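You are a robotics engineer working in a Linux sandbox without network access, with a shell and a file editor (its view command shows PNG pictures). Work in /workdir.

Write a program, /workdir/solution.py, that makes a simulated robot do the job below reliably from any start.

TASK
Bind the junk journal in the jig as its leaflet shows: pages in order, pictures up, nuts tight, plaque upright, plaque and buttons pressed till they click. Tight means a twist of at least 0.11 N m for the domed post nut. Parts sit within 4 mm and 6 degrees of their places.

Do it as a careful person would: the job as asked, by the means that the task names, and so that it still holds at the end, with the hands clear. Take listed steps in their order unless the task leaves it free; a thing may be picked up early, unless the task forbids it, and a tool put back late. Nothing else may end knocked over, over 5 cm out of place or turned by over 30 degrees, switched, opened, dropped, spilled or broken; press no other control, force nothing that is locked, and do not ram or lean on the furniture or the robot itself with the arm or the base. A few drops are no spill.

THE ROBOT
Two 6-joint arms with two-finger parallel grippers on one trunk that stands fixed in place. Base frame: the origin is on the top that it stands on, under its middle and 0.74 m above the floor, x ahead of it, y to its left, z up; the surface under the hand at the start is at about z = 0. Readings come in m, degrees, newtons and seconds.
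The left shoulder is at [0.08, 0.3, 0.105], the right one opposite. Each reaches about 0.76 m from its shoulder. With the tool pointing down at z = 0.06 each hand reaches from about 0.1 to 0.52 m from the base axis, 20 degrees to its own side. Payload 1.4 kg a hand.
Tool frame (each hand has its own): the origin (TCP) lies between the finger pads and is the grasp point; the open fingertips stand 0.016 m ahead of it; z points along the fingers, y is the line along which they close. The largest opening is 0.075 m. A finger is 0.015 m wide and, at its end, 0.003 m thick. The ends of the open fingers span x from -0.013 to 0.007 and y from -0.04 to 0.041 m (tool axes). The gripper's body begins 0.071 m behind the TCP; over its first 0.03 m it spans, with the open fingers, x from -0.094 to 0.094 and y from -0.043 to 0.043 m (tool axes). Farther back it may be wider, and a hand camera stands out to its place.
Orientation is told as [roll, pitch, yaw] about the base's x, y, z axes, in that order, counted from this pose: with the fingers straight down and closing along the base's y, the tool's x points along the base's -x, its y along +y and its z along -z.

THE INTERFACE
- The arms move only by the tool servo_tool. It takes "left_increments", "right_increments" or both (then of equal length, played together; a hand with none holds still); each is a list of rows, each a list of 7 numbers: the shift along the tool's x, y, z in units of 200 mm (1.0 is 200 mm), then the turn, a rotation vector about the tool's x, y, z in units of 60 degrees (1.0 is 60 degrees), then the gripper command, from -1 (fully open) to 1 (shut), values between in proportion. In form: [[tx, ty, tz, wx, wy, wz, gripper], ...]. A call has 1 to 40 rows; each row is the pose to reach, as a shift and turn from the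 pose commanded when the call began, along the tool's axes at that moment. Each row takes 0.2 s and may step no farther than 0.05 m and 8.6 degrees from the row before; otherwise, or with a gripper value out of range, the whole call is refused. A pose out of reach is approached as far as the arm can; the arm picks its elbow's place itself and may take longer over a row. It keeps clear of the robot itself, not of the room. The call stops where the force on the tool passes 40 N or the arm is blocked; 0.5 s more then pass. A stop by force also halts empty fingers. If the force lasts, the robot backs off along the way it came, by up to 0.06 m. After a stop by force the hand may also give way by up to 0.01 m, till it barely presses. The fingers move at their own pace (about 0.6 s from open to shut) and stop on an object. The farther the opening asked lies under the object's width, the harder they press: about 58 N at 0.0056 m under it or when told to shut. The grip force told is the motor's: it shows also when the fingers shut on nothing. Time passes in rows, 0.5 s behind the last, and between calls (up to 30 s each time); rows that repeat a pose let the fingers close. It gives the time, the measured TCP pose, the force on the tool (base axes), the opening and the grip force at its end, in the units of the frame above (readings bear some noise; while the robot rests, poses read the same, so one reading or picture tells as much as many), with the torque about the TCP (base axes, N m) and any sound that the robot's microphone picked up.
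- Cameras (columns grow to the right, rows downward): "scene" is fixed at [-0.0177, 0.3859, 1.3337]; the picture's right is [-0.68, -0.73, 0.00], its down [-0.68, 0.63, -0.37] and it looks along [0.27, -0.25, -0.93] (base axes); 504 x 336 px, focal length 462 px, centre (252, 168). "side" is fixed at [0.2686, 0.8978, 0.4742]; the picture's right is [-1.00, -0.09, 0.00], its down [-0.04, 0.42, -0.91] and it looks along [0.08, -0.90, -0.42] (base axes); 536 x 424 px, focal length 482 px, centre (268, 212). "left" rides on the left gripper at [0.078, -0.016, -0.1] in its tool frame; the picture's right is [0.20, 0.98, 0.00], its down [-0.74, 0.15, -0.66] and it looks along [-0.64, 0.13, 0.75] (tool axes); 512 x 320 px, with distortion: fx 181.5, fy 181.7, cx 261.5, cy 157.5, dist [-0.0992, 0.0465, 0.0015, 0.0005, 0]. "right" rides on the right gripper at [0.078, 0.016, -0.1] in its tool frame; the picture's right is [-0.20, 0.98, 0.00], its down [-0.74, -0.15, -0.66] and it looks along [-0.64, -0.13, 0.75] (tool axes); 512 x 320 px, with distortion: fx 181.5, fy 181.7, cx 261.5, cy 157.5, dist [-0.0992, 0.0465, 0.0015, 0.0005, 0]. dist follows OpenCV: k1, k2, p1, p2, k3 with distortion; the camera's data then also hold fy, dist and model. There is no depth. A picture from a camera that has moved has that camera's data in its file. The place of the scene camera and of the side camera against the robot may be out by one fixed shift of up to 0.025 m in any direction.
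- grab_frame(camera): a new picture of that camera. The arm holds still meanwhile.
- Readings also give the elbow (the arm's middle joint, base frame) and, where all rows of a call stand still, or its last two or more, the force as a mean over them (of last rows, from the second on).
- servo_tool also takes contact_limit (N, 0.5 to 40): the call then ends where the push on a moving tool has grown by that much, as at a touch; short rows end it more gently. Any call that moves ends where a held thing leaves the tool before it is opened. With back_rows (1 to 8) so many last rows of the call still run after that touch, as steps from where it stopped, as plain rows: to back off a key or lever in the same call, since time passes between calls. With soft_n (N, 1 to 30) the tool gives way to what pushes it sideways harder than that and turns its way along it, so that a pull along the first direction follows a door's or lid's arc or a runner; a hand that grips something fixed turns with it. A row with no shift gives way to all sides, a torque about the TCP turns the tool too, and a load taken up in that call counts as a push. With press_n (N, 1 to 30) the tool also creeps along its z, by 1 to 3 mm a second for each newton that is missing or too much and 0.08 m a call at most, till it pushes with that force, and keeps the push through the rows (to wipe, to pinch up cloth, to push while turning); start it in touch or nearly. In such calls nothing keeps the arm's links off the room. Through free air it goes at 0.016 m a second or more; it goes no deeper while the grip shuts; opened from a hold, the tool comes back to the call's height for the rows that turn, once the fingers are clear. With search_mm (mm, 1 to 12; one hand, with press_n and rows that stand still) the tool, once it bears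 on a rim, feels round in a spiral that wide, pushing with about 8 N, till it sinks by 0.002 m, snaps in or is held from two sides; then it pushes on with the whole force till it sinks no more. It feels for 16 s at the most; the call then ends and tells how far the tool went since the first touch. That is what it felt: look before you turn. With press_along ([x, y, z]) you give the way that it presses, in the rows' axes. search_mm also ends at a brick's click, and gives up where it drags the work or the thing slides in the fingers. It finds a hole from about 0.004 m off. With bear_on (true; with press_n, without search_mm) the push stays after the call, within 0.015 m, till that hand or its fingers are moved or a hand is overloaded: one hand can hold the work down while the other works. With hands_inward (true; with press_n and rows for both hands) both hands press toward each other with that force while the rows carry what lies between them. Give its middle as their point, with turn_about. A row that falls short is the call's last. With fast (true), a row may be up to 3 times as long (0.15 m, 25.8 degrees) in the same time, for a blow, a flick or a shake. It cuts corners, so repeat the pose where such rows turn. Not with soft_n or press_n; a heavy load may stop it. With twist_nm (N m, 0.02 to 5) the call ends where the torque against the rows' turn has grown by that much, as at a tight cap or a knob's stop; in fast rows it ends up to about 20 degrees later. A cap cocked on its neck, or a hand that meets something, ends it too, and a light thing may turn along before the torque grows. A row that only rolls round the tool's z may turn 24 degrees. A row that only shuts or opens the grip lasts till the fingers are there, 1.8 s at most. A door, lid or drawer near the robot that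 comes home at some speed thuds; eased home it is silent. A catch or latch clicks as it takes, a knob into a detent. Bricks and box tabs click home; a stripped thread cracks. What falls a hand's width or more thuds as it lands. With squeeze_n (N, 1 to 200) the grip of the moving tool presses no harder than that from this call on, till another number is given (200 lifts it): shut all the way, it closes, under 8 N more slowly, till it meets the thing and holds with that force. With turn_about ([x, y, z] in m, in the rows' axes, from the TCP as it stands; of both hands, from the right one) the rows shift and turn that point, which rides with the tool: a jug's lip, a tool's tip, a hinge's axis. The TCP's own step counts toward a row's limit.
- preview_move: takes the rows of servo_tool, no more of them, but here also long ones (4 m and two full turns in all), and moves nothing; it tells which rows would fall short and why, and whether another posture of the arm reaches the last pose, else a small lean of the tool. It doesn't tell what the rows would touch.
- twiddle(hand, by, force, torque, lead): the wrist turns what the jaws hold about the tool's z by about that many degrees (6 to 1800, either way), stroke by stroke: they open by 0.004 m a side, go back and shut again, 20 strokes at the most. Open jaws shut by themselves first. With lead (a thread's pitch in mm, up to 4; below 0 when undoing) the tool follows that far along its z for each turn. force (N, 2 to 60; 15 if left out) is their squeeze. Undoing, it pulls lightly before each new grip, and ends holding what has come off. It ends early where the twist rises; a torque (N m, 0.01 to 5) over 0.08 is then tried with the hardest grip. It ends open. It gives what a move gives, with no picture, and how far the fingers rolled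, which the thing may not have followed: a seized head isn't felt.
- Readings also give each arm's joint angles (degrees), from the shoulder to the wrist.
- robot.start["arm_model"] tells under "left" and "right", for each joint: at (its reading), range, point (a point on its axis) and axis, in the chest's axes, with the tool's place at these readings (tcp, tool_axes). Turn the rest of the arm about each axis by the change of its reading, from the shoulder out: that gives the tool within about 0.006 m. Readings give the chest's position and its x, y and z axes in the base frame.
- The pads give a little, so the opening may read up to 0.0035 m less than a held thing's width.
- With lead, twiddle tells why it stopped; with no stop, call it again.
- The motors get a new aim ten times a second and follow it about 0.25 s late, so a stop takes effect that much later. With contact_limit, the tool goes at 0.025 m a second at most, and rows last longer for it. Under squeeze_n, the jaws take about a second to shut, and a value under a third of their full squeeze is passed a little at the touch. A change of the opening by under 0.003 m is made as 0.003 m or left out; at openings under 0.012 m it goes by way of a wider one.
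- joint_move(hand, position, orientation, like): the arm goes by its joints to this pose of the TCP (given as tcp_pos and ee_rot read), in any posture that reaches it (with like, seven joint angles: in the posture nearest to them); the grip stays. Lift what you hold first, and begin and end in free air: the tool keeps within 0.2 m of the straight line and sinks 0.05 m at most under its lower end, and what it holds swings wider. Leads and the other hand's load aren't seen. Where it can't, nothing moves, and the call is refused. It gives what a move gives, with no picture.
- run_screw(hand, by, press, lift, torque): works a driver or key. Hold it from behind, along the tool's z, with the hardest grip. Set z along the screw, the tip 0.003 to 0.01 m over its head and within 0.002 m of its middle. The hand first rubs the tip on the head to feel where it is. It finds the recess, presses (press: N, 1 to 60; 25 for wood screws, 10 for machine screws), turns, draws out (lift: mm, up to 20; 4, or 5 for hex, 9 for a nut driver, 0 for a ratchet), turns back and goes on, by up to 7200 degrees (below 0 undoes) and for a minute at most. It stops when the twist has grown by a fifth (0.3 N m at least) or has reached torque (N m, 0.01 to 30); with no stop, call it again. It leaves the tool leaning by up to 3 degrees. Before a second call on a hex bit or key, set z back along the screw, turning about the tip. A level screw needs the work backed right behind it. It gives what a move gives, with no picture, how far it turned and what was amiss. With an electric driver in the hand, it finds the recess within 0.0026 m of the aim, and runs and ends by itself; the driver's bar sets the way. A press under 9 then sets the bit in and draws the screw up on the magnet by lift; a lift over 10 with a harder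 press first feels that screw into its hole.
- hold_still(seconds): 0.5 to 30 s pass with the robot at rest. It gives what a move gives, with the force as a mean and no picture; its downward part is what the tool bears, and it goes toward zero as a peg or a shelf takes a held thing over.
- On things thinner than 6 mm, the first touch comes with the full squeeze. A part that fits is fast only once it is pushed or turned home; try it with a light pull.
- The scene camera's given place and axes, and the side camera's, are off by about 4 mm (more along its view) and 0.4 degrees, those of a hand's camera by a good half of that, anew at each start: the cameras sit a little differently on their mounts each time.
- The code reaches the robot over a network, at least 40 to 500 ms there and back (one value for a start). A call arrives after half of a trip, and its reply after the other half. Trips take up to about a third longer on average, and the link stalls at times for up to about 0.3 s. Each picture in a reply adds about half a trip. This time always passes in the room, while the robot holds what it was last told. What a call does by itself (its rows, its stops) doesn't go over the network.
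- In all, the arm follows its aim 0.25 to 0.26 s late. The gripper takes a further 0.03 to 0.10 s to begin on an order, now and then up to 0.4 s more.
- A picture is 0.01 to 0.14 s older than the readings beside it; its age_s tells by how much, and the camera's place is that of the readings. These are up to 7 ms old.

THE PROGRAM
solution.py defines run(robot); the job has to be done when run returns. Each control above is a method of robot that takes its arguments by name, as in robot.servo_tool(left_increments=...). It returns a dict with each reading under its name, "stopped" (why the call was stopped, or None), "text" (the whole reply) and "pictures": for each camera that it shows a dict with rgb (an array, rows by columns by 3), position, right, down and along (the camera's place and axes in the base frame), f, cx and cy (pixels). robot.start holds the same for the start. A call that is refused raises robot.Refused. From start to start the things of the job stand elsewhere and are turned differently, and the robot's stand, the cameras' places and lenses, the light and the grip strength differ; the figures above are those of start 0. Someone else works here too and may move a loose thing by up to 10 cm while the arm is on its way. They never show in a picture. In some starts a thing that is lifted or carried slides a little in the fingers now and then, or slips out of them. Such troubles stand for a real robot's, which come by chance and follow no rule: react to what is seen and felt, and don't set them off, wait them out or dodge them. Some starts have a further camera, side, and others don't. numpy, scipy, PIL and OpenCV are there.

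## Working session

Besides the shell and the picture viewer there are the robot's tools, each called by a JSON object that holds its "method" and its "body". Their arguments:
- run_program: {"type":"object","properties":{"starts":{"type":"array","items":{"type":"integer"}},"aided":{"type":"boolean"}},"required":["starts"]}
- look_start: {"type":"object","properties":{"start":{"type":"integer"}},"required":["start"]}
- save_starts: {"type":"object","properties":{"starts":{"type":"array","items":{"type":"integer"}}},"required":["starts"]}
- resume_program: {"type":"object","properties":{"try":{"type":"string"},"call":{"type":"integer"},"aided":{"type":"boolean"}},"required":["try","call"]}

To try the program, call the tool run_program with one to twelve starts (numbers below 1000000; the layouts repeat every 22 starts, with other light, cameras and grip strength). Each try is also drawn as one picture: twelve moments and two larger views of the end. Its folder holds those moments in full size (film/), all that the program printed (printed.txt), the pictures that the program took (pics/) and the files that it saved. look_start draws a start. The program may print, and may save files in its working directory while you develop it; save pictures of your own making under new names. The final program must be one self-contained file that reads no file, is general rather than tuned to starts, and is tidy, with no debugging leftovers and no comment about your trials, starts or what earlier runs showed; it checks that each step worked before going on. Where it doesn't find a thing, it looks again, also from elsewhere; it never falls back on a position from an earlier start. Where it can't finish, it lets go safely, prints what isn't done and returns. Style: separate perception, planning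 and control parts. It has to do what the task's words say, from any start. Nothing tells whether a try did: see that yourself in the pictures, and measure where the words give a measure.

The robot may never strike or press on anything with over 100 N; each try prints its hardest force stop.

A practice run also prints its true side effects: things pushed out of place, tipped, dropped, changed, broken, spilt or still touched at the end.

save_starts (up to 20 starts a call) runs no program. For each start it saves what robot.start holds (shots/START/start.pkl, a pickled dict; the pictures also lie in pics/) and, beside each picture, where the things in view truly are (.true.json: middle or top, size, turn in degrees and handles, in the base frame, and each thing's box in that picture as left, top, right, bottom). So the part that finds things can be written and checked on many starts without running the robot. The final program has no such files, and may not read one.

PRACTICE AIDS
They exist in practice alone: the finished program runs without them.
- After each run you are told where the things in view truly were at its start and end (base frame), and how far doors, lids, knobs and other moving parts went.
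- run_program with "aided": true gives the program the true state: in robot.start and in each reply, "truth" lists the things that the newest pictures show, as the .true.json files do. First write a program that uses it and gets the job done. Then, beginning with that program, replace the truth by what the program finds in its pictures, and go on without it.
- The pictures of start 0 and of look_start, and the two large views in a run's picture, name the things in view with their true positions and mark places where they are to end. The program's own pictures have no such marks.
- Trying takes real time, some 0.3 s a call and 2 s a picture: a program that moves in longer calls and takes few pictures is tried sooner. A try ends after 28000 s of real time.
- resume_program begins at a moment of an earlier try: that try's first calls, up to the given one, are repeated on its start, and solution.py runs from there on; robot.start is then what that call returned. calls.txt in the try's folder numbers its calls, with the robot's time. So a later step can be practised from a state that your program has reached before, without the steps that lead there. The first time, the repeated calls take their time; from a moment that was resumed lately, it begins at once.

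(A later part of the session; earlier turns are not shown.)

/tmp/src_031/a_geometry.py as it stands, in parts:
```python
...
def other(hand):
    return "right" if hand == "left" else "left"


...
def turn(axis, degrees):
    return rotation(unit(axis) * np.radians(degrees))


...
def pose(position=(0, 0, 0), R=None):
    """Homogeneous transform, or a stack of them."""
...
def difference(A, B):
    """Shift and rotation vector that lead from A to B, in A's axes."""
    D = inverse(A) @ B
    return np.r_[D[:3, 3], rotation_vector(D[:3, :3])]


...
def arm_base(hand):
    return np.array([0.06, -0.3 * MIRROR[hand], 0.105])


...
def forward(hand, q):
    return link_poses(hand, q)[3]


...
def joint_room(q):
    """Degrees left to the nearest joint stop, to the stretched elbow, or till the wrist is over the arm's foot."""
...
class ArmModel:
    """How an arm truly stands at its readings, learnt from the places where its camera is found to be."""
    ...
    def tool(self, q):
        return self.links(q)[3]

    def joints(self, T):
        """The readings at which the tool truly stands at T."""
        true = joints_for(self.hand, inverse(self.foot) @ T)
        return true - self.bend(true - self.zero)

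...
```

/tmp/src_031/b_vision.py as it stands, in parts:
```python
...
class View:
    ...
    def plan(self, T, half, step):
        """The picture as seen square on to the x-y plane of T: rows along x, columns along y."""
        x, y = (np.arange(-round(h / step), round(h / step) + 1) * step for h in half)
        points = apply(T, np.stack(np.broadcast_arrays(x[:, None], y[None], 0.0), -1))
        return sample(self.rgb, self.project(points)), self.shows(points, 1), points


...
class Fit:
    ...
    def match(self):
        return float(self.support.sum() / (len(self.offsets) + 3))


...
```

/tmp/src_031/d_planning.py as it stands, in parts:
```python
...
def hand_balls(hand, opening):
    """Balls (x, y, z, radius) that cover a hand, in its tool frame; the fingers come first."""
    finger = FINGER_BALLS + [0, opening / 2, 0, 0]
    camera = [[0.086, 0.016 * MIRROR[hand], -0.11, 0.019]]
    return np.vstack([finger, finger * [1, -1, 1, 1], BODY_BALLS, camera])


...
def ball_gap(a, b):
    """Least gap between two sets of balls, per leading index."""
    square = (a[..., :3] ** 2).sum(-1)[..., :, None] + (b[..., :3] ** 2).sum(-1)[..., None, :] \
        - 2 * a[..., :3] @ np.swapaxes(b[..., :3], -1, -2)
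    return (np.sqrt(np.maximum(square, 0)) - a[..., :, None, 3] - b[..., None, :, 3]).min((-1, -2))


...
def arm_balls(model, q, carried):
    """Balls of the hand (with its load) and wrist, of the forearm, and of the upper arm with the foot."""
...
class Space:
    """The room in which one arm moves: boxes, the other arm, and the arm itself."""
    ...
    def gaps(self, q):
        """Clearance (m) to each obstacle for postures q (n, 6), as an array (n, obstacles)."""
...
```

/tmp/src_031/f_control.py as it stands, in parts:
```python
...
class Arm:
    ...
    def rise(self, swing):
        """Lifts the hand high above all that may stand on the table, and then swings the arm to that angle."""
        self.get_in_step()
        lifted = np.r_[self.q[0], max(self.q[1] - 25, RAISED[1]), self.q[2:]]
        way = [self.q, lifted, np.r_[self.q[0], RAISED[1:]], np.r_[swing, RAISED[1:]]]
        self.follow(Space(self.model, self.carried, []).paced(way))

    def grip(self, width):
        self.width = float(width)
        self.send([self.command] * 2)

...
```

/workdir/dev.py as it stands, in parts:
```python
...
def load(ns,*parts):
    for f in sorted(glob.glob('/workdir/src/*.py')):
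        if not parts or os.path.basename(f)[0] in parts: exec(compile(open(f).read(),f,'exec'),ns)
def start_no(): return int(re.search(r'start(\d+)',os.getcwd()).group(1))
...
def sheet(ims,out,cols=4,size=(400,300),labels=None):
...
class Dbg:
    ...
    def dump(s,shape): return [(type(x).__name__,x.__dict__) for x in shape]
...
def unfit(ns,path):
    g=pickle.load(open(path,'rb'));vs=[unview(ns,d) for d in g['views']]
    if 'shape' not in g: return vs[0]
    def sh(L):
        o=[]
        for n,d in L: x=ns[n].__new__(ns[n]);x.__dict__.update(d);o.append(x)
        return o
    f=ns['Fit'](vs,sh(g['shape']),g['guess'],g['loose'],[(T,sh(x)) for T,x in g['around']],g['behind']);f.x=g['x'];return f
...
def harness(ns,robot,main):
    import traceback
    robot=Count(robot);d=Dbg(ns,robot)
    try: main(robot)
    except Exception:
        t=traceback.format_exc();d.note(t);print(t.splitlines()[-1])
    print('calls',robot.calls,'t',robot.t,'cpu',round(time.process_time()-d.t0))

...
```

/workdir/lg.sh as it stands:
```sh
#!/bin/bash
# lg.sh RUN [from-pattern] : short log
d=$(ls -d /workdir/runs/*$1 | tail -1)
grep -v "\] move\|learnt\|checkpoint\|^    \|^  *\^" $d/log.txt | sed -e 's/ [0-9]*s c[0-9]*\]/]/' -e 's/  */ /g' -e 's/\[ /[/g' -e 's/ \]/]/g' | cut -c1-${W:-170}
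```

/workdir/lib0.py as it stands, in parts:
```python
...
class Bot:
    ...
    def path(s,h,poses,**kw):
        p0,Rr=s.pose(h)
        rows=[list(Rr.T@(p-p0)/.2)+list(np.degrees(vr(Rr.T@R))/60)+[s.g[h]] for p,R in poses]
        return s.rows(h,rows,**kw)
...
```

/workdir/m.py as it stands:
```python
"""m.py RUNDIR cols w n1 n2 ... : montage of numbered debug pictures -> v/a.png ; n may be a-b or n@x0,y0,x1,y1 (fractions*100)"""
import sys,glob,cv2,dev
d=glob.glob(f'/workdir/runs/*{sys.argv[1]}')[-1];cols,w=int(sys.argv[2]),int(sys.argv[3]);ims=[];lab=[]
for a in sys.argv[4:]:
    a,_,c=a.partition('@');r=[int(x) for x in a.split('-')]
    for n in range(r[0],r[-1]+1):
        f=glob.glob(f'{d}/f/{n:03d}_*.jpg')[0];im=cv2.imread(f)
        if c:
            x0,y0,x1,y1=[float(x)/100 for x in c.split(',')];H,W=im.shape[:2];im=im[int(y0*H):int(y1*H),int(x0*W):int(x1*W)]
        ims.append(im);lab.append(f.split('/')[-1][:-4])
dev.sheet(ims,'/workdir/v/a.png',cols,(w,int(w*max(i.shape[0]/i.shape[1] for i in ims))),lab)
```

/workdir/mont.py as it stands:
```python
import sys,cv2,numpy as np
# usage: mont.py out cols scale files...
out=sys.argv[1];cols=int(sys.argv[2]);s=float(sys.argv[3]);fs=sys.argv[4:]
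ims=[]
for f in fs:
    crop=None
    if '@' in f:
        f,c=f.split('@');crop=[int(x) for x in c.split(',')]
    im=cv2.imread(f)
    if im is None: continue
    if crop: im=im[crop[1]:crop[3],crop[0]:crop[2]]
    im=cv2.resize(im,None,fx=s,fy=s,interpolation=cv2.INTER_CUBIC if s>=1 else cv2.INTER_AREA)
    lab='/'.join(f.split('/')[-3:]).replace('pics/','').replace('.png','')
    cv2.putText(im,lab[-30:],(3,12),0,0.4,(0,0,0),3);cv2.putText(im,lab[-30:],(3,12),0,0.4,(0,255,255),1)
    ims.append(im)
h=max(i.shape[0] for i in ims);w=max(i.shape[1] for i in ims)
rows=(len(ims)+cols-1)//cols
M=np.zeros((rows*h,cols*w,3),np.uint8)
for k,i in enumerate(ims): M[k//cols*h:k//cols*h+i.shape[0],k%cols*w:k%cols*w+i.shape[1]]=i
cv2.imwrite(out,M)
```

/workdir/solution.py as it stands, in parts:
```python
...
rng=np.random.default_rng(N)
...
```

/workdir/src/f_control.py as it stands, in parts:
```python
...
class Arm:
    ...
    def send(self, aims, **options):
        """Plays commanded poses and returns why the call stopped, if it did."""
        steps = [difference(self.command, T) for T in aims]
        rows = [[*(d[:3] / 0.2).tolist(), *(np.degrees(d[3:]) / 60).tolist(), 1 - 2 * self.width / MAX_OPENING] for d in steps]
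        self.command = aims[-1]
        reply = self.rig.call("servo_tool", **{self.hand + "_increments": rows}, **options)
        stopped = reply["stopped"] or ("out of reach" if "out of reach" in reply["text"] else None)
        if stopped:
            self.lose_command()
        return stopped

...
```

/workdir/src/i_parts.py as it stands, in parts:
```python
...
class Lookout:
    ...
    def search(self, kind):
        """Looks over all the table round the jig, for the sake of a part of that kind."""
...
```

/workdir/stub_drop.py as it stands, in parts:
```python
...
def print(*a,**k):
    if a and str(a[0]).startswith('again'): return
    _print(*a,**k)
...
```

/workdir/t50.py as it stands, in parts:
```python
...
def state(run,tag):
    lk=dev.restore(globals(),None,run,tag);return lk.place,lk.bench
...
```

{"method": "run_program", "body": {"starts": [61,55,58,60,62], "aided": true}}

```text
start 61: the program ran to its end; ended at 5115 s after 1991 calls; force stops 0; side effects: none; picture: runs/032_start61/film.png
truly, at the start (base frame, m): blue card page middle [0.321, -0.144, 0.098], turned -93.0 degrees; ledger page middle [0.168, -0.137, 0.074], turned -93.0 degrees; red card page middle [0.398, -0.147, 0.11], turned -93.0 degrees; green card page middle [0.27, -0.141, 0.09], turned -93.0 degrees; ledger page middle [0.194, -0.138, 0.078], turned -93.0 degrees; pink card page middle [0.372, -0.146, 0.106], turned -93.0 degrees; ledger page middle [0.219, -0.139, 0.082], turned -93.0 degrees; yellow card page middle [0.296, -0.143, 0.094], turned -93.0 degrees; purple card page middle [0.347, -0.145, 0.102], turned -93.0 degrees; ledger page middle [0.245, -0.14, 0.086], turned -93.0 degrees; front cover middle [0.422, -0.148,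 0.117], turned -93.0 degrees; spine strip middle [0.364, 0.353, 0.018], turned -91.0 degrees; brass washer middle [0.403, 0.272, 0.018], turned 89.0 degrees; brass washer middle [0.358, 0.273, 0.018], turned 89.0 degrees; domed post nut middle [0.186, 0.319, 0.01], turned 89.0 degrees; snap button middle [0.187, 0.097, 0.004], turned 136.0 degrees
truly, at the end (base frame, m): blue card page middle [0.321, -0.144, 0.098], turned -93.0 degrees; ledger page middle [0.168, -0.137, 0.074], turned -93.0 degrees; red card page middle [0.398, -0.147, 0.11], turned -93.0 degrees; green card page middle [0.27, -0.141, 0.09], turned -93.0 degrees; ledger page middle [0.194, -0.138, 0.078], turned -93.0 degrees; pink card page middle [0.372, -0.146, 0.106], turned -93.0 degrees; ledger page middle [0.219, -0.139, 0.082], turned -93.0 degrees; yellow card page middle [0.296, -0.143, 0.094], turned -93.0 degrees; purple card page middle [0.347, -0.145, 0.102], turned -93.0 degrees; ledger page middle [0.245, -0.14, 0.086], turned -93.0 degrees; front cover middle [0.318, 0.14, 0.048], turned -91.0 degrees; spine strip middle [0.319, 0.179, 0.05], turned -90.0 degrees; brass washer middle [0.279, 0.179, 0.053], turned 177.0 degrees; brass washer middle [0.336, 0.159, 0.049], turned 166.0 degrees; domed post nut middle [0.359, 0.179, 0.077], turned 119.0 degrees; snap button middle [0.278, 0.131, 0.052], turned -178.0 degrees
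washer FAILED no washer was found
plaque FAILED the plaque doesn't go on
calls 1991 t 5114.4 cpu 900

start 55: the program ran to its end; ended at 4955 s after 1636 calls; force stops 0; side effects: none; picture: runs/032_start55/film.png
truly, at the start (base frame, m): blue card page middle [0.326, -0.123, 0.098], turned -80.0 degrees; ledger page middle [0.176, -0.15, 0.074], turned -80.0 degrees; red card page middle [0.402, -0.11, 0.11], turned -80.0 degrees; green card page middle [0.276, -0.132, 0.09], turned -80.0 degrees; ledger page middle [0.201, -0.146, 0.078], turned -80.0 degrees; pink card page middle [0.376, -0.114, 0.106], turned -80.0 degrees; ledger page middle [0.226, -0.141, 0.082], turned -80.0 degrees; yellow card page middle [0.301, -0.128, 0.094], turned -80.0 degrees; purple card page middle [0.351, -0.119, 0.102], turned -80.0 degrees; ledger page middle [0.251, -0.137, 0.086], turned -80.0 degrees; front cover middle [0.426, -0.105, 0.117], turned -80.0 degrees; spine strip middle [0.383, 0.381, 0.018], turned -92.0 degrees; brass washer middle [0.42, 0.299, 0.018], turned 88.0 degrees; brass washer middle [0.375, 0.301, 0.018], turned 88.0 degrees; domed post nut middle [0.384, 0.057, 0.009], turned 167.0 degrees; snap button middle [0.131, 0.366, 0.004], turned -175.0 degrees
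truly, at the end (base frame, m): blue card page middle [0.327, -0.123, 0.098], turned -80.0 degrees; ledger page middle [0.176, -0.15, 0.074], turned -80.0 degrees; red card page middle [0.402, -0.11, 0.11], turned -80.0 degrees; green card page middle [0.276, -0.132, 0.09], turned -80.0 degrees; ledger page middle [0.201, -0.145, 0.078], turned -80.0 degrees; pink card page middle [0.377, -0.114, 0.106], turned -80.0 degrees; ledger page middle [0.226, -0.141, 0.082], turned -80.0 degrees; yellow card page middle [0.302, -0.127, 0.094], turned -80.0 degrees; purple card page middle [0.352, -0.119, 0.102], turned -80.0 degrees; ledger page middle [0.251, -0.136, 0.086], turned -80.0 degrees; front cover middle [0.268, 0.14, 0.048], turned -91.0 degrees; spine strip middle [0.269, 0.178, 0.05], turned -90.0 degrees; brass washer middle [0.304, 0.15, 0.049], turned 171.0 degrees; brass washer middle [0.229, 0.179, 0.053], turned 97.0 degrees; domed post nut middle [0.229, 0.178, 0.077], turned -145.0 degrees; snap button middle [0.26, 0.13, 0.052], turned -178.0 degrees
washer FAILED no washer was found
plaque FAILED the plaque doesn't go on
calls 1636 t 4954.2 cpu 769

start 58: the program ran to its end; ended at 2479 s after 972 calls; force stops 0; side effects: none; picture: runs/032_start58/film.png
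truly, at the start (base frame, m): blue card page middle [0.367, -0.414, 0.098], turned -73.0 degrees; ledger page middle [0.221, -0.459, 0.074], turned -73.0 degrees; red card page middle [0.44, -0.392, 0.11], turned -73.0 degrees; green card page middle [0.319, -0.429, 0.09], turned -73.0 degrees; ledger page middle [0.245, -0.452, 0.078], turned -73.0 degrees; pink card page middle [0.416, -0.399, 0.106], turned -73.0 degrees; ledger page middle [0.27, -0.444, 0.082], turned -73.0 degrees; yellow card page middle [0.343, -0.422, 0.094], turned -73.0 degrees; purple card page middle [0.392, -0.407, 0.102], turned -73.0 degrees; ledger page middle [0.294, -0.437, 0.086], turned -73.0 degrees; front cover middle [0.464, -0.385, 0.117], turned -73.0 degrees; spine strip middle [0.258, 0.094, 0.018], turned -56.0 degrees; domed post nut middle [0.129, -0.21, 0.009], turned 37.0 degrees; snap button middle [0.456, -0.126, 0.004], turned 120.0 degrees; domed post nut middle [0.478, -0.202, 0.009], turned 24.0 degrees; snap button middle [0.272, -0.269, 0.004], turned 98.0 degrees
truly, at the end (base frame, m): blue card page middle [0.367, -0.414, 0.098], turned -73.0 degrees; ledger page middle [0.221, -0.459, 0.074], turned -73.0 degrees; red card page middle [0.434, -0.395, 0.11], turned -73.0 degrees; green card page middle [0.319, -0.429, 0.09], turned -73.0 degrees; ledger page middle [0.245, -0.452, 0.078], turned -73.0 degrees; pink card page middle [0.416, -0.399, 0.106], turned -73.0 degrees; ledger page middle [0.27, -0.444, 0.082], turned -73.0 degrees; yellow card page middle [0.343, -0.422, 0.094], turned -73.0 degrees; purple card page middle [0.392, -0.407, 0.102], turned -73.0 degrees; ledger page middle [0.294, -0.437, 0.086], turned -73.0 degrees; front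 cover middle [0.318, -0.159, 0.048], turned -91.0 degrees; spine strip middle [0.319, -0.121, 0.05], turned -90.0 degrees; brass washer middle [0.299, -0.14, 0.049], turned 111.0 degrees; brass washer middle [0.28, -0.121, 0.053], turned -149.0 degrees; domed post nut middle [0.36, -0.121, 0.077], turned -156.0 degrees; snap button middle [0.31, -0.169, 0.052], turned -153.0 degrees
washer FAILED no washer was found
plaque FAILED the right arm was stopped: out of reach
calls 971 t 2478.9 cpu 513

start 60: the program ran to its end; ended at 3803 s after 1310 calls; force stops 0; side effects: none; picture: runs/032_start60/film.png
truly, at the start (base frame, m): blue card page middle [0.332, -0.163, 0.098], turned -108.0 degrees; ledger page middle [0.186, -0.116, 0.074], turned -108.0 degrees; red card page middle [0.404, -0.186, 0.11], turned -108.0 degrees; green card page middle [0.283, -0.147, 0.09], turned -108.0 degrees; ledger page middle [0.21, -0.124, 0.078], turned -108.0 degrees; pink card page middle [0.38, -0.178, 0.106], turned -108.0 degrees; ledger page middle [0.234, -0.132, 0.082], turned -108.0 degrees; yellow card page middle [0.307, -0.155, 0.094], turned -108.0 degrees; purple card page middle [0.356, -0.17, 0.102], turned -108.0 degrees; ledger page middle [0.259, -0.139, 0.086], turned -108.0 degrees; front cover middle [0.428, -0.194, 0.117], turned -108.0 degrees; spine strip middle [0.41, 0.275, 0.018], turned -90.0 degrees; brass washer middle [0.45, 0.195, 0.018], turned 90.0 degrees; brass washer middle [0.405, 0.195, 0.018], turned 90.0 degrees; domed post nut middle [0.307, 0.196, 0.017], turned 146.0 degrees; snap button middle [0.206, 0.026, 0.004], turned 23.0 degrees
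truly, at the end (base frame, m): blue card page middle [0.332, -0.163, 0.098], turned -108.0 degrees; ledger page middle [0.186, -0.116, 0.074], turned -108.0 degrees; red card page middle [0.405, -0.186, 0.11], turned -108.0 degrees; green card page middle [0.283, -0.147, 0.09], turned -108.0 degrees; ledger page middle [0.21, -0.124, 0.078], turned -108.0 degrees; pink card page middle [0.38, -0.178, 0.106], turned -108.0 degrees; ledger page middle [0.234, -0.132, 0.082], turned -108.0 degrees; yellow card page middle [0.307, -0.155, 0.094], turned -108.0 degrees; purple card page middle [0.356, -0.17, 0.102], turned -108.0 degrees; ledger page middle [0.259, -0.14, 0.086], turned -108.0 degrees; front cover middle [0.332, 0.039, 0.049], turned -90.0 degrees; spine strip middle [0.331, 0.077, 0.052], turned -90.0 degrees; brass washer middle [0.302, -0.055, 0.001], turned 140.0 degrees; brass washer middle [0.292, 0.078, 0.054], turned 83.0 degrees; domed post nut middle [0.291, 0.078, 0.078], turned 145.0 degrees; snap button middle [0.292, 0.029, 0.053], turned -110.0 degrees
washer FAILED no washer was found
nut FAILED no nut was found
plaque FAILED the plaque isn't where it was
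button FAILED the button isn't where it was
calls 1310 t 3802.2 cpu 819

start 62: the program ran to its end; ended at 4379 s after 1668 calls; force stops 0; side effects: none; picture: runs/032_start62/film.png
truly, at the start (base frame, m): blue card page middle [0.326, -0.1, 0.098], turned -87.0 degrees; ledger page middle [0.173, -0.109, 0.074], turned -87.0 degrees; red card page middle [0.402, -0.096, 0.11], turned -87.0 degrees; green card page middle [0.275, -0.103, 0.09], turned -87.0 degrees; ledger page middle [0.199, -0.108, 0.078], turned -87.0 degrees; pink card page middle [0.377, -0.097, 0.106], turned -87.0 degrees; ledger page middle [0.224, -0.106, 0.082], turned -87.0 degrees; yellow card page middle [0.301, -0.102, 0.094], turned -87.0 degrees; purple card page middle [0.352, -0.099, 0.102], turned -87.0 degrees; ledger page middle [0.25, -0.105, 0.086], turned -87.0 degrees; front cover middle [0.427, -0.095, 0.117], turned -87.0 degrees; spine strip middle [0.377, 0.342, 0.018], turned -93.0 degrees; brass washer middle [0.413, 0.26, 0.018], turned 87.0 degrees; brass washer middle [0.368, 0.263, 0.018], turned 87.0 degrees; domed post nut middle [0.423, 0.051, 0.009], turned 43.0 degrees; snap button middle [0.405, 0.0, 0.004], turned -12.0 degrees
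truly, at the end (base frame, m): blue card page middle [0.326, -0.1, 0.098], turned -87.0 degrees; ledger page middle [0.173, -0.109, 0.074], turned -87.0 degrees; red card page middle [0.402, -0.096, 0.11], turned -87.0 degrees; green card page middle [0.275, -0.103, 0.09], turned -87.0 degrees; ledger page middle [0.199, -0.108, 0.078], turned -87.0 degrees; pink card page middle [0.377, -0.098, 0.106], turned -87.0 degrees; ledger page middle [0.224, -0.106, 0.082], turned -87.0 degrees; yellow card page middle [0.301, -0.102, 0.094], turned -87.0 degrees; purple card page middle [0.352, -0.099, 0.102], turned -87.0 degrees; ledger page middle [0.25, -0.105, 0.086], turned -87.0 degrees; front cover middle [0.319, 0.14, 0.048], turned -90.0 degrees; spine strip middle [0.319, 0.178, 0.05], turned -90.0 degrees; brass washer middle [0.335, 0.116, 0.049], turned 144.0 degrees; brass washer middle [0.28, 0.178, 0.053], turned 98.0 degrees; domed post nut middle [0.36, 0.178, 0.077], turned 56.0 degrees; snap button middle [0.279, 0.131, 0.052], turned 47.0 degrees
washer FAILED no washer was found
plaque FAILED no good hold on the plaque was found
calls 1668 t 4378.6 cpu 804
```

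```bash
cd /workdir; for s in 61 55 58 60 62; do echo "#### $s"; W=110 ./lg.sh 032_start$s | grep -E "=====|DROP|AGAIN|GAVE|\] shove|recover" | sed -E 's/^\[[0-9]+\] //; s/AGAIN the (left|right) hand has lost what it held/L/; s/AGAIN (the )?//; s/DROP [a-z]+ \[ *([-0-9]+)[.0-9]* +([-0-9]+).*/D(\1,\2)/; s/^shove .*/SHOVE/; s/===== /\n/' | uniq -c | sed -E 's/^ *1 //; s/^ *([0-9]+) /\1x/' | tr '\n' ';' | sed 's/;;/\n/g'; echo; done | cut -c1-260; for s in 61 55 58 62; do grep -E "stray_washer" runs/032_start$s/log.txt | sed -E 's/.*#([0-9]+) stray_washer match ([.0-9]+).*\] ([0-9]+) \[/\1 \2 t\3 [/; s/  */ /g' | awk '$2>0.12' | head -5 | tr '\n' ';'; echo; done
```

```text
#### 61
;strip
washer;D(-12,11);L 
washer;D(17,7);L ;2xno washer was found ;washer isn't where it was ;2xno washer was found ;washer isn't where it was ;GAVE UP washer no washer was found
nut;D(-6,24);L ;nut isn't where it was ;nut doesn't go on ;3xleft arm was stopped: out of reach ;nut isn't where it was 
nut;SHOVE;no hand can get at the nut where it lies ;left arm was stopped: out of reach ;D(49,21);L ;nut isn't where it was ;no nut was found 
plaque;D(-30,6);L ;3xplaque doesn't go on ;3xno good hold on the plaque was found ;GAVE UP plaque the plaque doesn't go on
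button;D(16,1);L 
button;
#### 55
;strip
washer;D(33,17);L 
washer;7xno washer was found ;GAVE UP washer no washer was found
nut;SHOVE;D(-28,-21);L ;2xnut isn't where it was 
nut;D(-0,10);L 
plaque;SHOVE;D(20,21);L ;2xplaque doesn't go on ;2xno good hold on the plaque was found ;plaque doesn't go on ;no good hold on the plaque was found ;GAVE UP plaque the plaque doesn't go on
button;SHOVE;left arm was stopped: out of reach ;D(-43,-5);L ;button doesn't go on 
button;
#### 58
;strip
washer;D(-19,17);L 
washer;7xno washer was found ;GAVE UP washer no washer was found
nut;SHOVE;D(-25,-22);L ;fingers missed the nut 
nut;D(34,-26);L 
plaque;SHOVE;D(-19,-26);L ;plaque doesn't go on ;plaque isn't where it was ;3xright arm was stopped: out of reach ;joint_move was refused: it found no way there; nothing moved ;11xright arm was stopped: out of reach ;GAVE UP plaque the right arm was stopped: o
button;SHOVE;D(2,20);L 
button;
#### 60
;strip
washer;D(-17,-33);L 
washer;7xno washer was found ;GAVE UP washer no washer was found
nut;SHOVE;D(-44,24);L ;nut isn't where it was 
nut;2xno nut was found ;D(36,-1);L ;nut doesn't go on ;3xno nut was found ;GAVE UP nut no nut was found
plaque;SHOVE;D(46,24);L ;6xplaque isn't where it was ;GAVE UP plaque the plaque isn't where it was
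button;SHOVE;D(-10,-15);L ;6xbutton isn't where it was ;GAVE UP button the button isn't where it was
button;button doesn't go on ;fingers missed the button ;
#### 62
;strip
washer;D(10,9);L 
washer;7xno washer was found ;GAVE UP washer no washer was found
nut;SHOVE;D(28,-17);L ;2xnut isn't where it was 
nut;D(19,20);L ;fingers missed the nut 
plaque;SHOVE;D(1,17);L ;3xplaque doesn't go on ;no good hold on the plaque was found ;right arm was stopped: stopped in row 30 (right hand): the held thing left the tool; the comm;L ;no good hold on the plaque was found ;GAVE UP plaque no good hold on the plaq
button;SHOVE;D(32,-20);L 
button;
37 0.13 t45 [-80. -17.8 42.1];38 0.15 t0 [-70.1 -75.6 -0. ];39 0.23 t0 [-54.3 12.2 48.5];40 0.25 t0 [-50.5 -33.3 48.2];41 0.18 t0 [-43.3 -77.1 0. ];
38 0.14 t0 [-71.5 -76.2 0. ];39 0.13 t0 [-50.4 -32.7 48.2];42 0.13 t0 [-24.1 16.6 48. ];44 0.13 t0 [-18.5 -76.8 0. ];45 0.28 t0 [ 2.4 -33.7 48.1];
43 0.40 t0 [-20.6 18.2 48. ];45 0.20 t0 [ 1.1 -34.1 48.1];47 0.22 t0 [ 3.5 15.2 48. ];49 0.17 t0 [29.1 15.8 48.1];50 0.22 t0 [ 50.7 -35.4 48.3];
42 0.20 t0 [-73. -76.5 0. ];43 0.18 t0 [-52.5 -31.8 48.2];46 0.13 t0 [-25.2 17.1 48. ];48 0.30 t0 [ 1.4 -33.5 48.1];51 0.17 t0 [26.9 15.5 48. ];
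```

```bash
cd /workdir && cat > t58.py <<'E'
from t50 import *
import glob,re
def journal_views(run):
    """first stray picture of each look: (number, kind)"""
    out=[];last=None
    for l in open(f'runs/{run}/log.txt'):
        m=re.match(r'\[(\d+) .*#(\d+) stray_(\w+)',l)
        if m and m[1]!=last: last=m[1];out.append((int(m[2]),m[3],int(m[1])))
    return out
def bench_at(run,call):
    cks=sorted((int(re.search(r'_(\d+).pkl',p)[1]),re.search(r'/(p\d)_',p)[1]) for p in glob.glob(f'runs/{run}/ck/p*.pkl'))
    return state(run,[t for c,t in cks if c<=call][-1])[1]
LEAFLET_ORDER[:]=['cover']
if __name__=='__main__':
    ims=[];lab=[]
    for s in (61,55,58,60,62):
        run=f'032_start{s}';V=journal_views(run)
        for kind,idx in (('washer',2),('nut',0),('plaque',0)):
            L=[v for v in V if v[1]==kind]
            if not L: continue
            n,_,c=L[min(idx,len(L)-1)];b=bench_at(run,c);v=dev.unfit(globals(),f'runs/{run}/f/{n:03d}.pkl').views[0]
            im=v.plan(b.jig@pose(0.052*Z),(0.085,0.065),0.0006)[0];ims.append(np.clip(im,0,255).astype(np.uint8)[::-1,::-1,::-1]);lab.append(f'{s} {n} {kind}')
    dev.sheet(ims,'v/a.png',8,(200,260),lab)
E
python t58.py
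```

```text
(no output)
```

View /workdir/v/a.png

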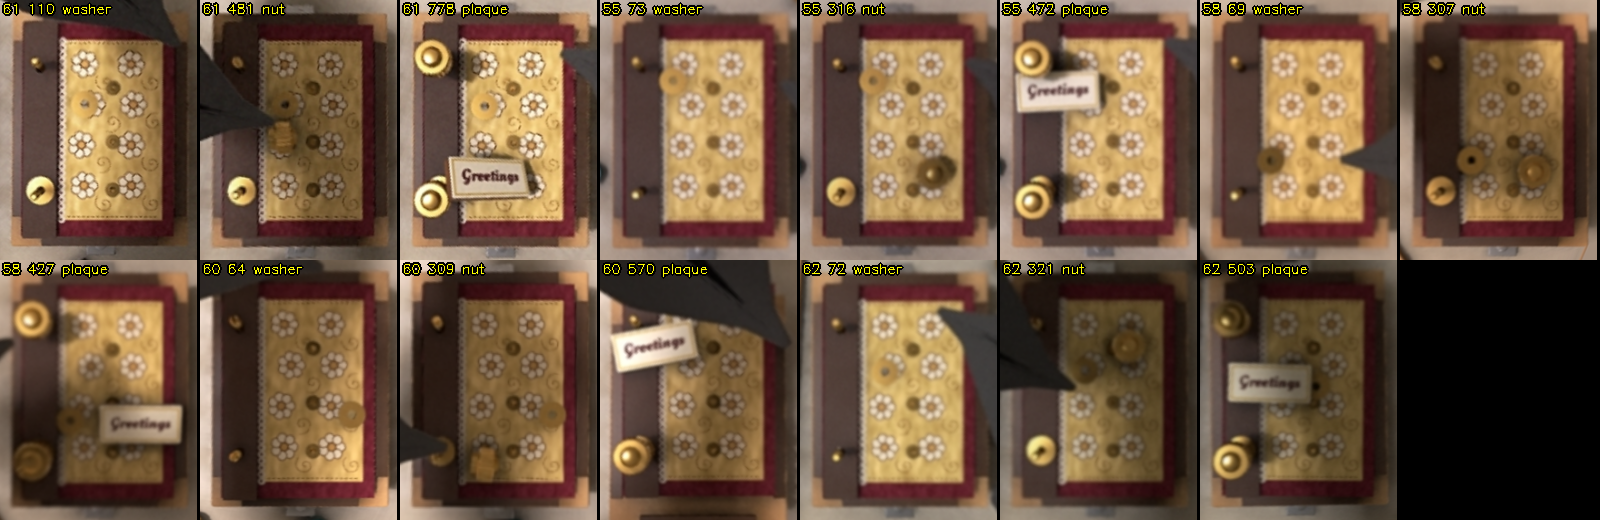

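```bash
cd /workdir && W=150 ./lg.sh 032_start60 | awk '/===== plaque/,/===== button/' | grep -E "lying_|ready_|grasp" | sed -n '4,12p' | cut -c1-130; echo; W=150 ./lg.sh 032_start58 | awk '/DROP plaque/,/===== button/' | grep -E "lying_|ready_|grasp|AGAIN|held_|rim" | head -14 | cut -c1-130; grep -E "out of reach" runs/032_start58/replies.txt | sed -E 's/ F \[.*can://' | cut -c1-220 | sed -n '1p;4p'; grep -h -E "out of reach" runs/032_start{61,55}/replies.txt | sed -E 's/ F \[.*can://; s/servo_tool //' | cut -c1-190 | sed -n '1p;4p;5p'; grep -h -A0 -E "\] shove|behind_|shoved_" runs/032_start{55,58,62}/log.txt | grep -E "shoved_" | wc -l; for s in 55 58 62 60; do W=150 ./lg.sh 032_start$s | grep -E "lying_|\] shove" | grep -B1 -A1 "shove" | grep -v '^--' | sed -E 's/.*shove .*\] \[([^]]*)\]$/ +(\1) /; s/.*lying_([a-z]).* \[([^]]*)\]$/\1 \2/' | paste - - - ; done
```

```text
[1035] grasp plaque left True tip [0.4386 0. 2.5655] tool z [0.29 0.03 -0.96]
[1038] #568 ready_plaque match 0.51/57 d [-0.2 3.1 0.] [0. 0. -0.1]
[1055] #571 lying_plaque match 0.36/58 d [1. -0.1 0.2] [-0.6 0.3 4.1] 9 [349.9 56.3 52.2]
[1055] grasp plaque left False tip [0. -15.5457 3.8567] tool z [0.04 -0.13 -0.99]
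[1058] #572 ready_plaque match 0.14/81 d [0.1 -1.1 0.2] [-0. -0. -0.]
[1063] #574 lying_plaque match 0.38/61 d [1.3 0.1 0.1] [-0.8 0.2 4.5] 8 [350.1 56.2 52.2]
[1063] grasp plaque right False tip [0. -14.4656 3.74] tool z [-0.05 0.29 -0.96]
[1067] #575 ready_plaque match 0.11/75 d [-0.3 1.1 -0.1] [0. 0. 0.]
[1072] #577 lying_plaque match 0.35/63 d [0.6 -0.2 0.4] [-0.7 -0.2 3.7] 9 [349.5 56.2 52.4]

[712] AGAIN the right hand has lost what it held 
[717] #428 lying_plaque match 0.37/65 d [0.4 -0.7 0.3] [-0.3 0.1 -0.6] 0 [298.1 -179.1 48.3]
[717] grasp plaque right True tip [0. 0.316 1.5201] tool z [-0. 0.12 -0.99]
[721] #429 ready_plaque match 0.42/75 d [0.5 1. 0.] [-0. -0. 0.4]
[731] #432 held_plaque match 0.32/67 d [-0. -0.5 -0.] [-0.2 0. -0.] tilt 0.221 [0.32, 0.32] mid -0.056 0.253
[732] rim -2.709 [0.5, -0.2, 5.1]
[743] #434 held_plaque match 0.33/64 d [-0.5 1.4 0.1] [-0.4 -0. 0.] tilt 0.151 [0.33, 0.33] mid -0.165 0.189
[744] rim -4.192 [1.1, -0.1, 3.6]
[758] #436 held_plaque match 0.33/65 d [-0.5 1.4 0.1] [-0.5 -0. 0.] tilt 0.209 [0.33, 0.34] mid 0.002 0.164
[759] rim -4.063 [0.2, 0.0, 3.5]
[768] AGAIN the plaque doesn't go on 
[778] #438 lying_plaque match 0.78/66 d [1.4 -0.1 0.] [0. 0. 2.9] 0 [339.8 -270.5 0.]
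[778] grasp plaque right True tip [0. 0.3047 1.5186] tool z [-0.12 -0. -0.99]
[781] #439 ready_plaque match 0.07/75 d [2.5 0. -0.] [0. 0. 0.]
806 servo_tool right {'right_increments': 36} t 2131.2 stop None p [0.2737, -0.3228, 0.0652] row 34 (row 34: the arm would meet the robot's body; short by 0.005 m and 1.0 degrees)"]
820 servo_tool right {'right_increments': 24} t 2156.9 stop None p [0.2702, -0.3229, 0.0601] row 23 (row 23: the arm would meet the robot's body; short by 0.004 m and 6.0 degrees)"]
667 left {'left_increments': 4} t 1956.8 stop None p [0.1412, 0.0803, 0.0555] row 1 (row 1: the arm would meet the robot's body; short by 0.011 m and 2.0 degrees)"]
838 left {'left_increments': 5} t 2401.3 stop None p [0.187, 0.3591, 0.0367] row 3 (row 3: the arm would meet the robot's body; short by 0.006 m and 0.0 degrees)"]
1498 left {'left_increments': 3} t 4575.1 stop None p [0.1284, 0.3503, 0.0362] row 3 (row 3: the arm would meet the robot's body; short by 0.005 m and 0.0 degrees)", 'stops so far: 2']
9
n 379.7 51.9 -0.	 +(-0.0433 -0.025 0.) 	n 349.5 34.7 0.
p 372.7 255. 6.3	 +(-0.015 0.026 0.) 	p 359.8 276.3 8.
b 127.7 361.4 0.	 +(0.0354 0.0354 0.) 	b 128. 360.6 0.
n 477.3 -194.7 -0.	 +(-0.025 -0.0433 0.) 	n 462.9 -229.8 -0.
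p 229.9 15.5 8.	 +(-0.025 0.0433 0.) 	p 215.9 56.2 8.
b 455.8 -118.1 0.	 +(0. 0.03 0.) 	b 458.6 -94.9 0.
n 191.1 80.8 0.	 +(-0.0078 -0.029 0.) 	n 183. 60.9 0.
p 384.4 424.7 -0.1	 +(-0.05 0. 0.) 	p 340.7 423.2 -0.2
b 493.1 282.5 0.	 +(-0.0078 -0.029 0.) 	b 483.3 256.9 0.
n 211.7 115.6 0.	 +(-0.0354 -0.0354 0.) 	n 183.7 90.3 -0.
p 492.9 211.6 7.2	 +(-0.0078 0.029 0.) 	p 489. 235.9 7.7
b 470.3 103.6 0.	 +(-0.0212 -0.0212 0.) 	b 454.7 85.2 0.
```

```bash
cd /workdir; cat > stub_prev.py <<'E'
import os;os.environ['OPENBLAS_NUM_THREADS']='1'
import sys;sys.path.insert(0,'/workdir')
import dev,pickle,re
DEV={}
dev.load(globals());cv2.setNumThreads(1)
def main(robot):
    N=dev.start_no();rng=np.random.default_rng(N);rig=Rig(robot);hand=HANDS[N%2];arm=rig.arms[hand];m=arm.model
    rig.arms[other(hand)].rise(-60)
    arm.grip(0.03);q0=arm.q.copy();T0=forward(hand,q0);carried=hand_balls(hand,.03)
    trunk=[Box(pose(),(0.05,0.05,0.065)),Box(pose((-0.1,0,0.5)),(0.133,0.035,0.5))]
    sp=Space(m,carried,trunk,own_gap=0);out=[];base=arm_base(hand)
    while len(out)<700:
        R=Rotation.random(random_state=rng.integers(1<<30)).as_matrix()
        if R[2,2]>-.55 and rng.random()<.9 or R[2,2]>.3: continue
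        c=base*[1,1,0] if rng.random()<.7 else np.zeros(3);a=rng.uniform(-100,100)
        u=turn(Z,a)@X;z=rng.uniform(.015,.09) if rng.random()<.8 else rng.uniform(.09,.3)
        Ts=pose(c+np.arange(.36,.03,-.004)[:,None]*u+z*Z,R);q=m.joints(Ts);ok=joint_room(q)>3
        g=np.where(ok,sp.gaps(q).min(1),np.nan)
        far=np.flatnonzero(g>.06)
        if not len(far): continue
        i=far[-1];j=i
        while j+1<len(g) and j-i<25 and ok[j+1] and g[j]>-.02: j+=1
        if j==i or g[j]>.02 or np.abs(np.diff(q[i:j+1],axis=0)).max()>12: continue
        lead=np.linspace(q0,q[i],15)[1:-1]
        if sp.gaps(lead).min()<.055: continue
        Q=np.vstack([lead,q[i:j+1]]);rows=[]
        for x in Q:
            d=difference(T0,forward(hand,x));rows.append([*(d[:3]/.2).tolist(),*(np.degrees(d[3:])/60).tolist(),.2])
        try: t=robot.r.preview_move(**{hand+'_increments':rows})['text']
        except robot.Refused as e: t='REFUSED '+str(e)
        out.append((hand,Q,t))
    pickle.dump(out,open('prev.pkl','wb'))
def run(robot): dev.harness(globals(),robot,main)
E
cp stub_prev.py solution.py; python m.py 032_start58 2 400 439; cp v/a.png v/b.png; python m.py 032_start60 3 400 572 575; python mont.py v/a.png 2 1 v/b.png v/a.png
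```

```text
(no output)
```

View /workdir/v/a.png

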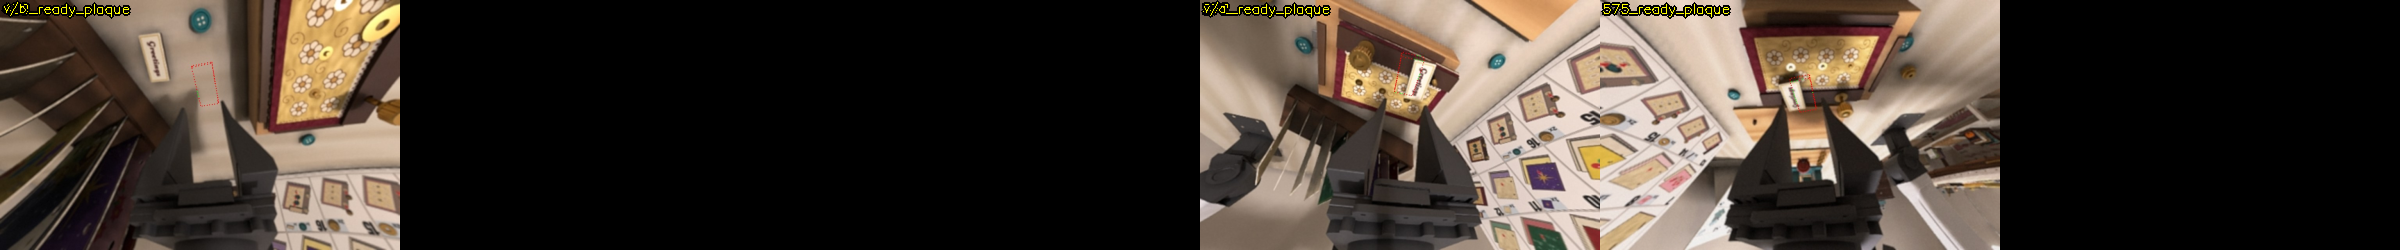

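{"method": "run_program", "body": {"starts": [58,59], "aided": true}}

```text
start 58: the program ran to its end; ended at 98 s after 703 calls; force stops 0; side effects: none; picture: runs/033_start58/film.png
truly, at the start (base frame, m): blue card page middle [0.367, -0.414, 0.098], turned -73.0 degrees; ledger page middle [0.221, -0.459, 0.074], turned -73.0 degrees; red card page middle [0.44, -0.392, 0.11], turned -73.0 degrees; green card page middle [0.319, -0.429, 0.09], turned -73.0 degrees; ledger page middle [0.245, -0.452, 0.078], turned -73.0 degrees; pink card page middle [0.416, -0.399, 0.106], turned -73.0 degrees; ledger page middle [0.27, -0.444, 0.082], turned -73.0 degrees; yellow card page middle [0.343, -0.422, 0.094], turned -73.0 degrees; purple card page middle [0.392, -0.407, 0.102], turned -73.0 degrees; ledger page middle [0.294, -0.437, 0.086], turned -73.0 degrees; front cover middle [0.464, -0.385, 0.117], turned -73.0 degrees; spine strip middle [0.258, 0.094, 0.018], turned -56.0 degrees; domed post nut middle [0.129, -0.21, 0.009], turned 37.0 degrees; snap button middle [0.456, -0.126, 0.004], turned 120.0 degrees; domed post nut middle [0.478, -0.202, 0.009], turned 24.0 degrees; snap button middle [0.272, -0.269, 0.004], turned 98.0 degrees
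truly, at the end (base frame, m): blue card page middle [0.367, -0.414, 0.098], turned -73.0 degrees; ledger page middle [0.221, -0.459, 0.074], turned -73.0 degrees; red card page middle [0.44, -0.392, 0.11], turned -73.0 degrees; green card page middle [0.319, -0.429, 0.09], turned -73.0 degrees; ledger page middle [0.245, -0.452, 0.078], turned -73.0 degrees; pink card page middle [0.416, -0.399, 0.106], turned -73.0 degrees; ledger page middle [0.27, -0.444, 0.082], turned -73.0 degrees; yellow card page middle [0.343, -0.422, 0.094], turned -73.0 degrees; purple card page middle [0.392, -0.407, 0.102], turned -73.0 degrees; ledger page middle [0.294, -0.437, 0.086], turned -73.0 degrees; front cover middle [0.464, -0.385, 0.117], turned -73.0 degrees; spine strip middle [0.258, 0.094, 0.018], turned -56.0 degrees; domed post nut middle [0.129, -0.21, 0.009], turned 37.0 degrees; snap button middle [0.456, -0.126, 0.004], turned 120.0 degrees; domed post nut middle [0.478, -0.202, 0.009], turned 24.0 degrees; snap button middle [0.272, -0.269, 0.004], turned 98.0 degrees
calls 3 t 6.3 cpu 14

start 59: the program ran to its end; ended at 87 s after 703 calls; force stops 0; side effects: none; picture: runs/033_start59/film.png
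truly, at the start (base frame, m): blue card page middle [0.37, -0.511, 0.098], turned -88.0 degrees; ledger page middle [0.217, -0.515, 0.074], turned -88.0 degrees; red card page middle [0.447, -0.508, 0.11], turned -88.0 degrees; green card page middle [0.319, -0.512, 0.09], turned -88.0 degrees; ledger page middle [0.243, -0.515, 0.078], turned -88.0 degrees; pink card page middle [0.421, -0.509, 0.106], turned -88.0 degrees; ledger page middle [0.268, -0.514, 0.082], turned -88.0 degrees; yellow card page middle [0.345, -0.512, 0.094], turned -88.0 degrees; purple card page middle [0.396, -0.51, 0.102], turned -88.0 degrees; ledger page middle [0.294, -0.513, 0.086], turned -88.0 degrees; front cover middle [0.471, -0.508, 0.117], turned -88.0 degrees; spine strip middle [0.417, -0.059, 0.018], turned -100.0 degrees; brass washer middle [0.442, -0.145, 0.018], turned 80.0 degrees; brass washer middle [0.398, -0.137, 0.018], turned 80.0 degrees; domed post nut middle [0.187, -0.06, 0.009], turned 100.0 degrees; snap button middle [0.108, -0.024, 0.004], turned -147.0 degrees
truly, at the end (base frame, m): blue card page middle [0.37, -0.511, 0.098], turned -88.0 degrees; ledger page middle [0.217, -0.515, 0.074], turned -88.0 degrees; red card page middle [0.447, -0.508, 0.11], turned -88.0 degrees; green card page middle [0.319, -0.512, 0.09], turned -88.0 degrees; ledger page middle [0.243, -0.515, 0.078], turned -88.0 degrees; pink card page middle [0.421, -0.509, 0.106], turned -88.0 degrees; ledger page middle [0.268, -0.514, 0.082], turned -88.0 degrees; yellow card page middle [0.345, -0.512, 0.094], turned -88.0 degrees; purple card page middle [0.396, -0.51, 0.102], turned -88.0 degrees; ledger page middle [0.294, -0.513, 0.086], turned -88.0 degrees;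 front cover middle [0.471, -0.508, 0.117], turned -88.0 degrees; spine strip middle [0.417, -0.059, 0.018], turned -100.0 degrees; brass washer middle [0.442, -0.145, 0.018], turned 80.0 degrees; brass washer middle [0.398, -0.137, 0.018], turned 80.0 degrees; domed post nut middle [0.187, -0.06, 0.009], turned 100.0 degrees; snap button middle [0.108, -0.024, 0.004], turned -147.0 degrees
calls 3 t 6.6 cpu 18
```

```bash
cd /workdir && cat > t59.py <<'E'
from t50 import *
import re,collections
D=pickle.load(open('runs/033_start58/prev.pkl','rb'))+pickle.load(open('runs/033_start59/prev.pkl','rb'))
M={h:ArmModel(h,pose()) for h in HANDS}
rows=[]
for hand,Q,t in D:
    m=re.search(r'row (\d+): ([^;]*); short by ([.\d]+) m and ([.\d]+)',t)
    rows.append((hand,Q,int(m[1])-1 if m else None,m[2] if m else t[:50],float(m[3]) if m else 0,float(m[4]) if m else 0))
def feats(hand,q):
    c=hand_balls(hand,.03);o,f,i=arm_balls(M[hand],q,c);n=len(c)
    return dict(foot=ball_gap(o[:n],i[-2:]),upper=ball_gap(o[:n],i[:-2]),wfoot=ball_gap(o[n:],i[-2:]),wupper=ball_gap(o[n:],i[:-2]),base=Box(pose(),(0.05,0.05,0.065)).gap(o),pole=Box(pose((-0.1,0,0.5)),(0.133,0.035,0.5)).gap(np.vstack([o,f])))
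if __name__=='__main__':
    print(collections.Counter(r[3] for r in rows).most_common(6));print(D[0][2][:400])
    G=collections.defaultdict(list)
    for hand,Q,k,why,s,a in rows:
        if k is None: F=feats(hand,Q[-1]);w=min(F,key=F.get);G['free',w].append(F[w]);continue
        if 'body' in why or 'itself' in why:
            F=feats(hand,Q[k]);w=min(F,key=F.get);G['early' if k<13 else 'stop',w].append(F[w]+s)
    for k in sorted(G): print(k,len(G[k]),(np.percentile(G[k],[0,10,50,90,100])*1e3).round())
E
python t59.py
```

```text
[("the arm would meet the robot's body", 970), ('every row is in reach', 391), ('joint 6 at its end (1 is at the shoulder)', 31), ('joint 4 at its end (1 is at the shoulder)', 4), ('the arm would meet the other arm', 3), ("the arm can't take that pose from this posture", 1)]
left hand would fall short: row 34, 35, 36, 37, 38, 39 (row 34: the arm would meet the robot's body; short by 0.004 m and 0.0 degrees; no clear posture reaches the last pose from here)
('free', 'base') 25 [-24. -21.  -6.   9.  19.]
('free', 'pole') 186 [-24. -23. -20.  12.  20.]
('free', 'upper') 155 [-9. -0. 10. 16. 20.]
('free', 'wupper') 25 [17. 17. 17. 19. 19.]
('stop', 'base') 68 [-19. -11.  -4.   5.  87.]
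('stop', 'foot') 79 [-4.  3. 16. 70. 78.]
('stop', 'pole') 55 [-19. -17.  -8.   3.  48.]
('stop', 'upper') 765 [-10.   5.  12.  41.  70.]
('stop', 'wupper') 3 [31. 33. 42. 57. 61.]
```

```bash
cd /workdir && cat > t60.py <<'E'
from t59 import *
from scipy.spatial import cKDTree
free=[];stop=[]
for hand,Q,k,why,s,a in rows:
    if k is None: free+=[(hand,q) for q in Q[13:]]
    elif 'body' in why and k>13: free+=[(hand,q) for q in Q[13:k]];stop.append((hand,Q[k],s))
if __name__=='__main__':
    F=[(feats(h,q),h,q,s) for h,q,s in stop]
    big=[(min(f.values())+s,f,h,q,s) for f,h,q,s in F];big.sort(key=lambda x:-x[0])
    for g,f,h,q,s in big[:200:12]:
        T=M[h].tool(q);print(h[0],round(g*1e3),q.round().astype(int),'p',T[:3,3].round(2),'z',T[:3,2].round(1),'x',T[:3,0].round(1),s,{k:round(v*1e3) for k,v in f.items() if k in('foot','upper')})
E
python t60.py; grep -n "def arm_base" -A4 src/a_geometry.py; grep -n "^MIRROR\|^JOINT_RANGE\|^WRIST_LINK" -A1 src/a_geometry.py | cut -c1-170
```

```text
r 66 [-107    1  127   83   66  -82] p [ 0.05 -0.43  0.06] z [ 0.5  0.3 -0.8] x [-0.8  0.6 -0.3] 0.007 {'foot': 68, 'upper': 59}
l 60 [ 34  21 130  77  60 -67] p [0.11 0.21 0.02] z [-0.8 -0.1 -0.6] x [-0.1  1.  -0. ] 0.005 {'foot': 57, 'upper': 55}
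l 56 [-74  12 123  81  84 -41] p [0.08 0.42 0.06] z [-0.1 -0.6 -0.8] x [-0.8 -0.5  0.4] 0.005 {'foot': 65, 'upper': 51}
r 53 [-54  17 134  70 111 -35] p [ 0.05 -0.43  0.03] z [-0.6  0.3 -0.7] x [-0.7  0.1  0.7] 0.005 {'foot': 66, 'upper': 48}
r 51 [ 68   7 127  82  85 -59] p [ 0.12 -0.21  0.06] z [-0.3 -0.5 -0.8] x [ 0.6 -0.7  0.2] 0.004 {'foot': 49, 'upper': 47}
l 48 [ 47   2 129  80  79  22] p [0.09 0.19 0.07] z [-0.5  0.2 -0.8] x [-0.8  0.3  0.5] 0.004 {'foot': 52, 'upper': 44}
l 45 [-26  -9 154  56 150 -91] p [0.1  0.5  0.09] z [-0.5  0.7 -0.5] x [0.1 0.6 0.8] 0.004 {'foot': 51, 'upper': 41}
l 41 [-33 -18 155  54 115 -67] p [0.08 0.44 0.02] z [-0.4  0.3 -0.9] x [-0.7  0.5  0.5] 0.007 {'foot': 47, 'upper': 34}
l 39 [ 49 -18 135  74  85  34] p [0.1  0.2  0.07] z [-0.2  0.1 -1. ] x [-0.9  0.3  0.2] 0.004 {'foot': 54, 'upper': 35}
r 37 [ -7  10 142  73 111 -60] p [ 0.11 -0.4   0.04] z [-0.7 -0.3 -0.7] x [-0.2 -0.8  0.6] 0.006 {'foot': 38, 'upper': 31}
r 34 [  68  -35  147   68   64 -105] p [ 0.08 -0.16  0.04] z [-0.4  0.2 -0.9] x [ 0.9 -0.1 -0.4] 0.004 {'foot': 55, 'upper': 30}
l 31 [-79  47 140  75  54  29] p [0.18 0.32 0.04] z [ 0.4 -0.9 -0.1] x [0.4 0.1 0.9] 0.006 {'foot': 25, 'upper': 43}
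r 30 [ 56  11 133  78  87 -53] p [ 0.13 -0.25  0.04] z [-0.4 -0.5 -0.7] x [ 0.4 -0.8  0.4] 0.006 {'foot': 24, 'upper': 32}
r 27 [ 82   5 134  81  99 -43] p [ 0.12 -0.23  0.06] z [ 0.1 -0.7 -0.8] x [ 0.6 -0.6  0.6] 0.006 {'foot': 29, 'upper': 26}
l 25 [-43 -64 169  27  70 -57] p [0.22 0.42 0.04] z [ 0.7  0.2 -0.6] x [-0.7  0.5 -0.6] 0.004 {'foot': 65, 'upper': 21}
r 23 [ 55 -16 141  74  82 -75] p [ 0.13 -0.23  0.04] z [-0.3 -0.2 -0.9] x [ 0.6 -0.8 -0. ] 0.005 {'foot': 35, 'upper': 18}
r 22 [-87  14 129  71  98  12] p [ 0.05 -0.41  0.03] z [-0.2  0.6 -0.8] x [0.2 0.8 0.5] 0.004 {'foot': 57, 'upper': 18}
133:def arm_base(hand):
134-    return np.array([0.06, -0.3 * MIRROR[hand], 0.105])
135-
136-
137-def link_poses(hand, q):
122:JOINT_RANGE = np.array([[-148, 173], [-88, 118], [2, 175], [-88, 88], [2, 178], [-118, 118]], float)
123:MIRROR = {"left": -1, "right": 1}
124-UPPER_ARM = 0.264
--
126:WRIST_LINK = 0.074
127-WRIST_TO_TCP = np.array([0.044, 0.0, 0.1662])
```

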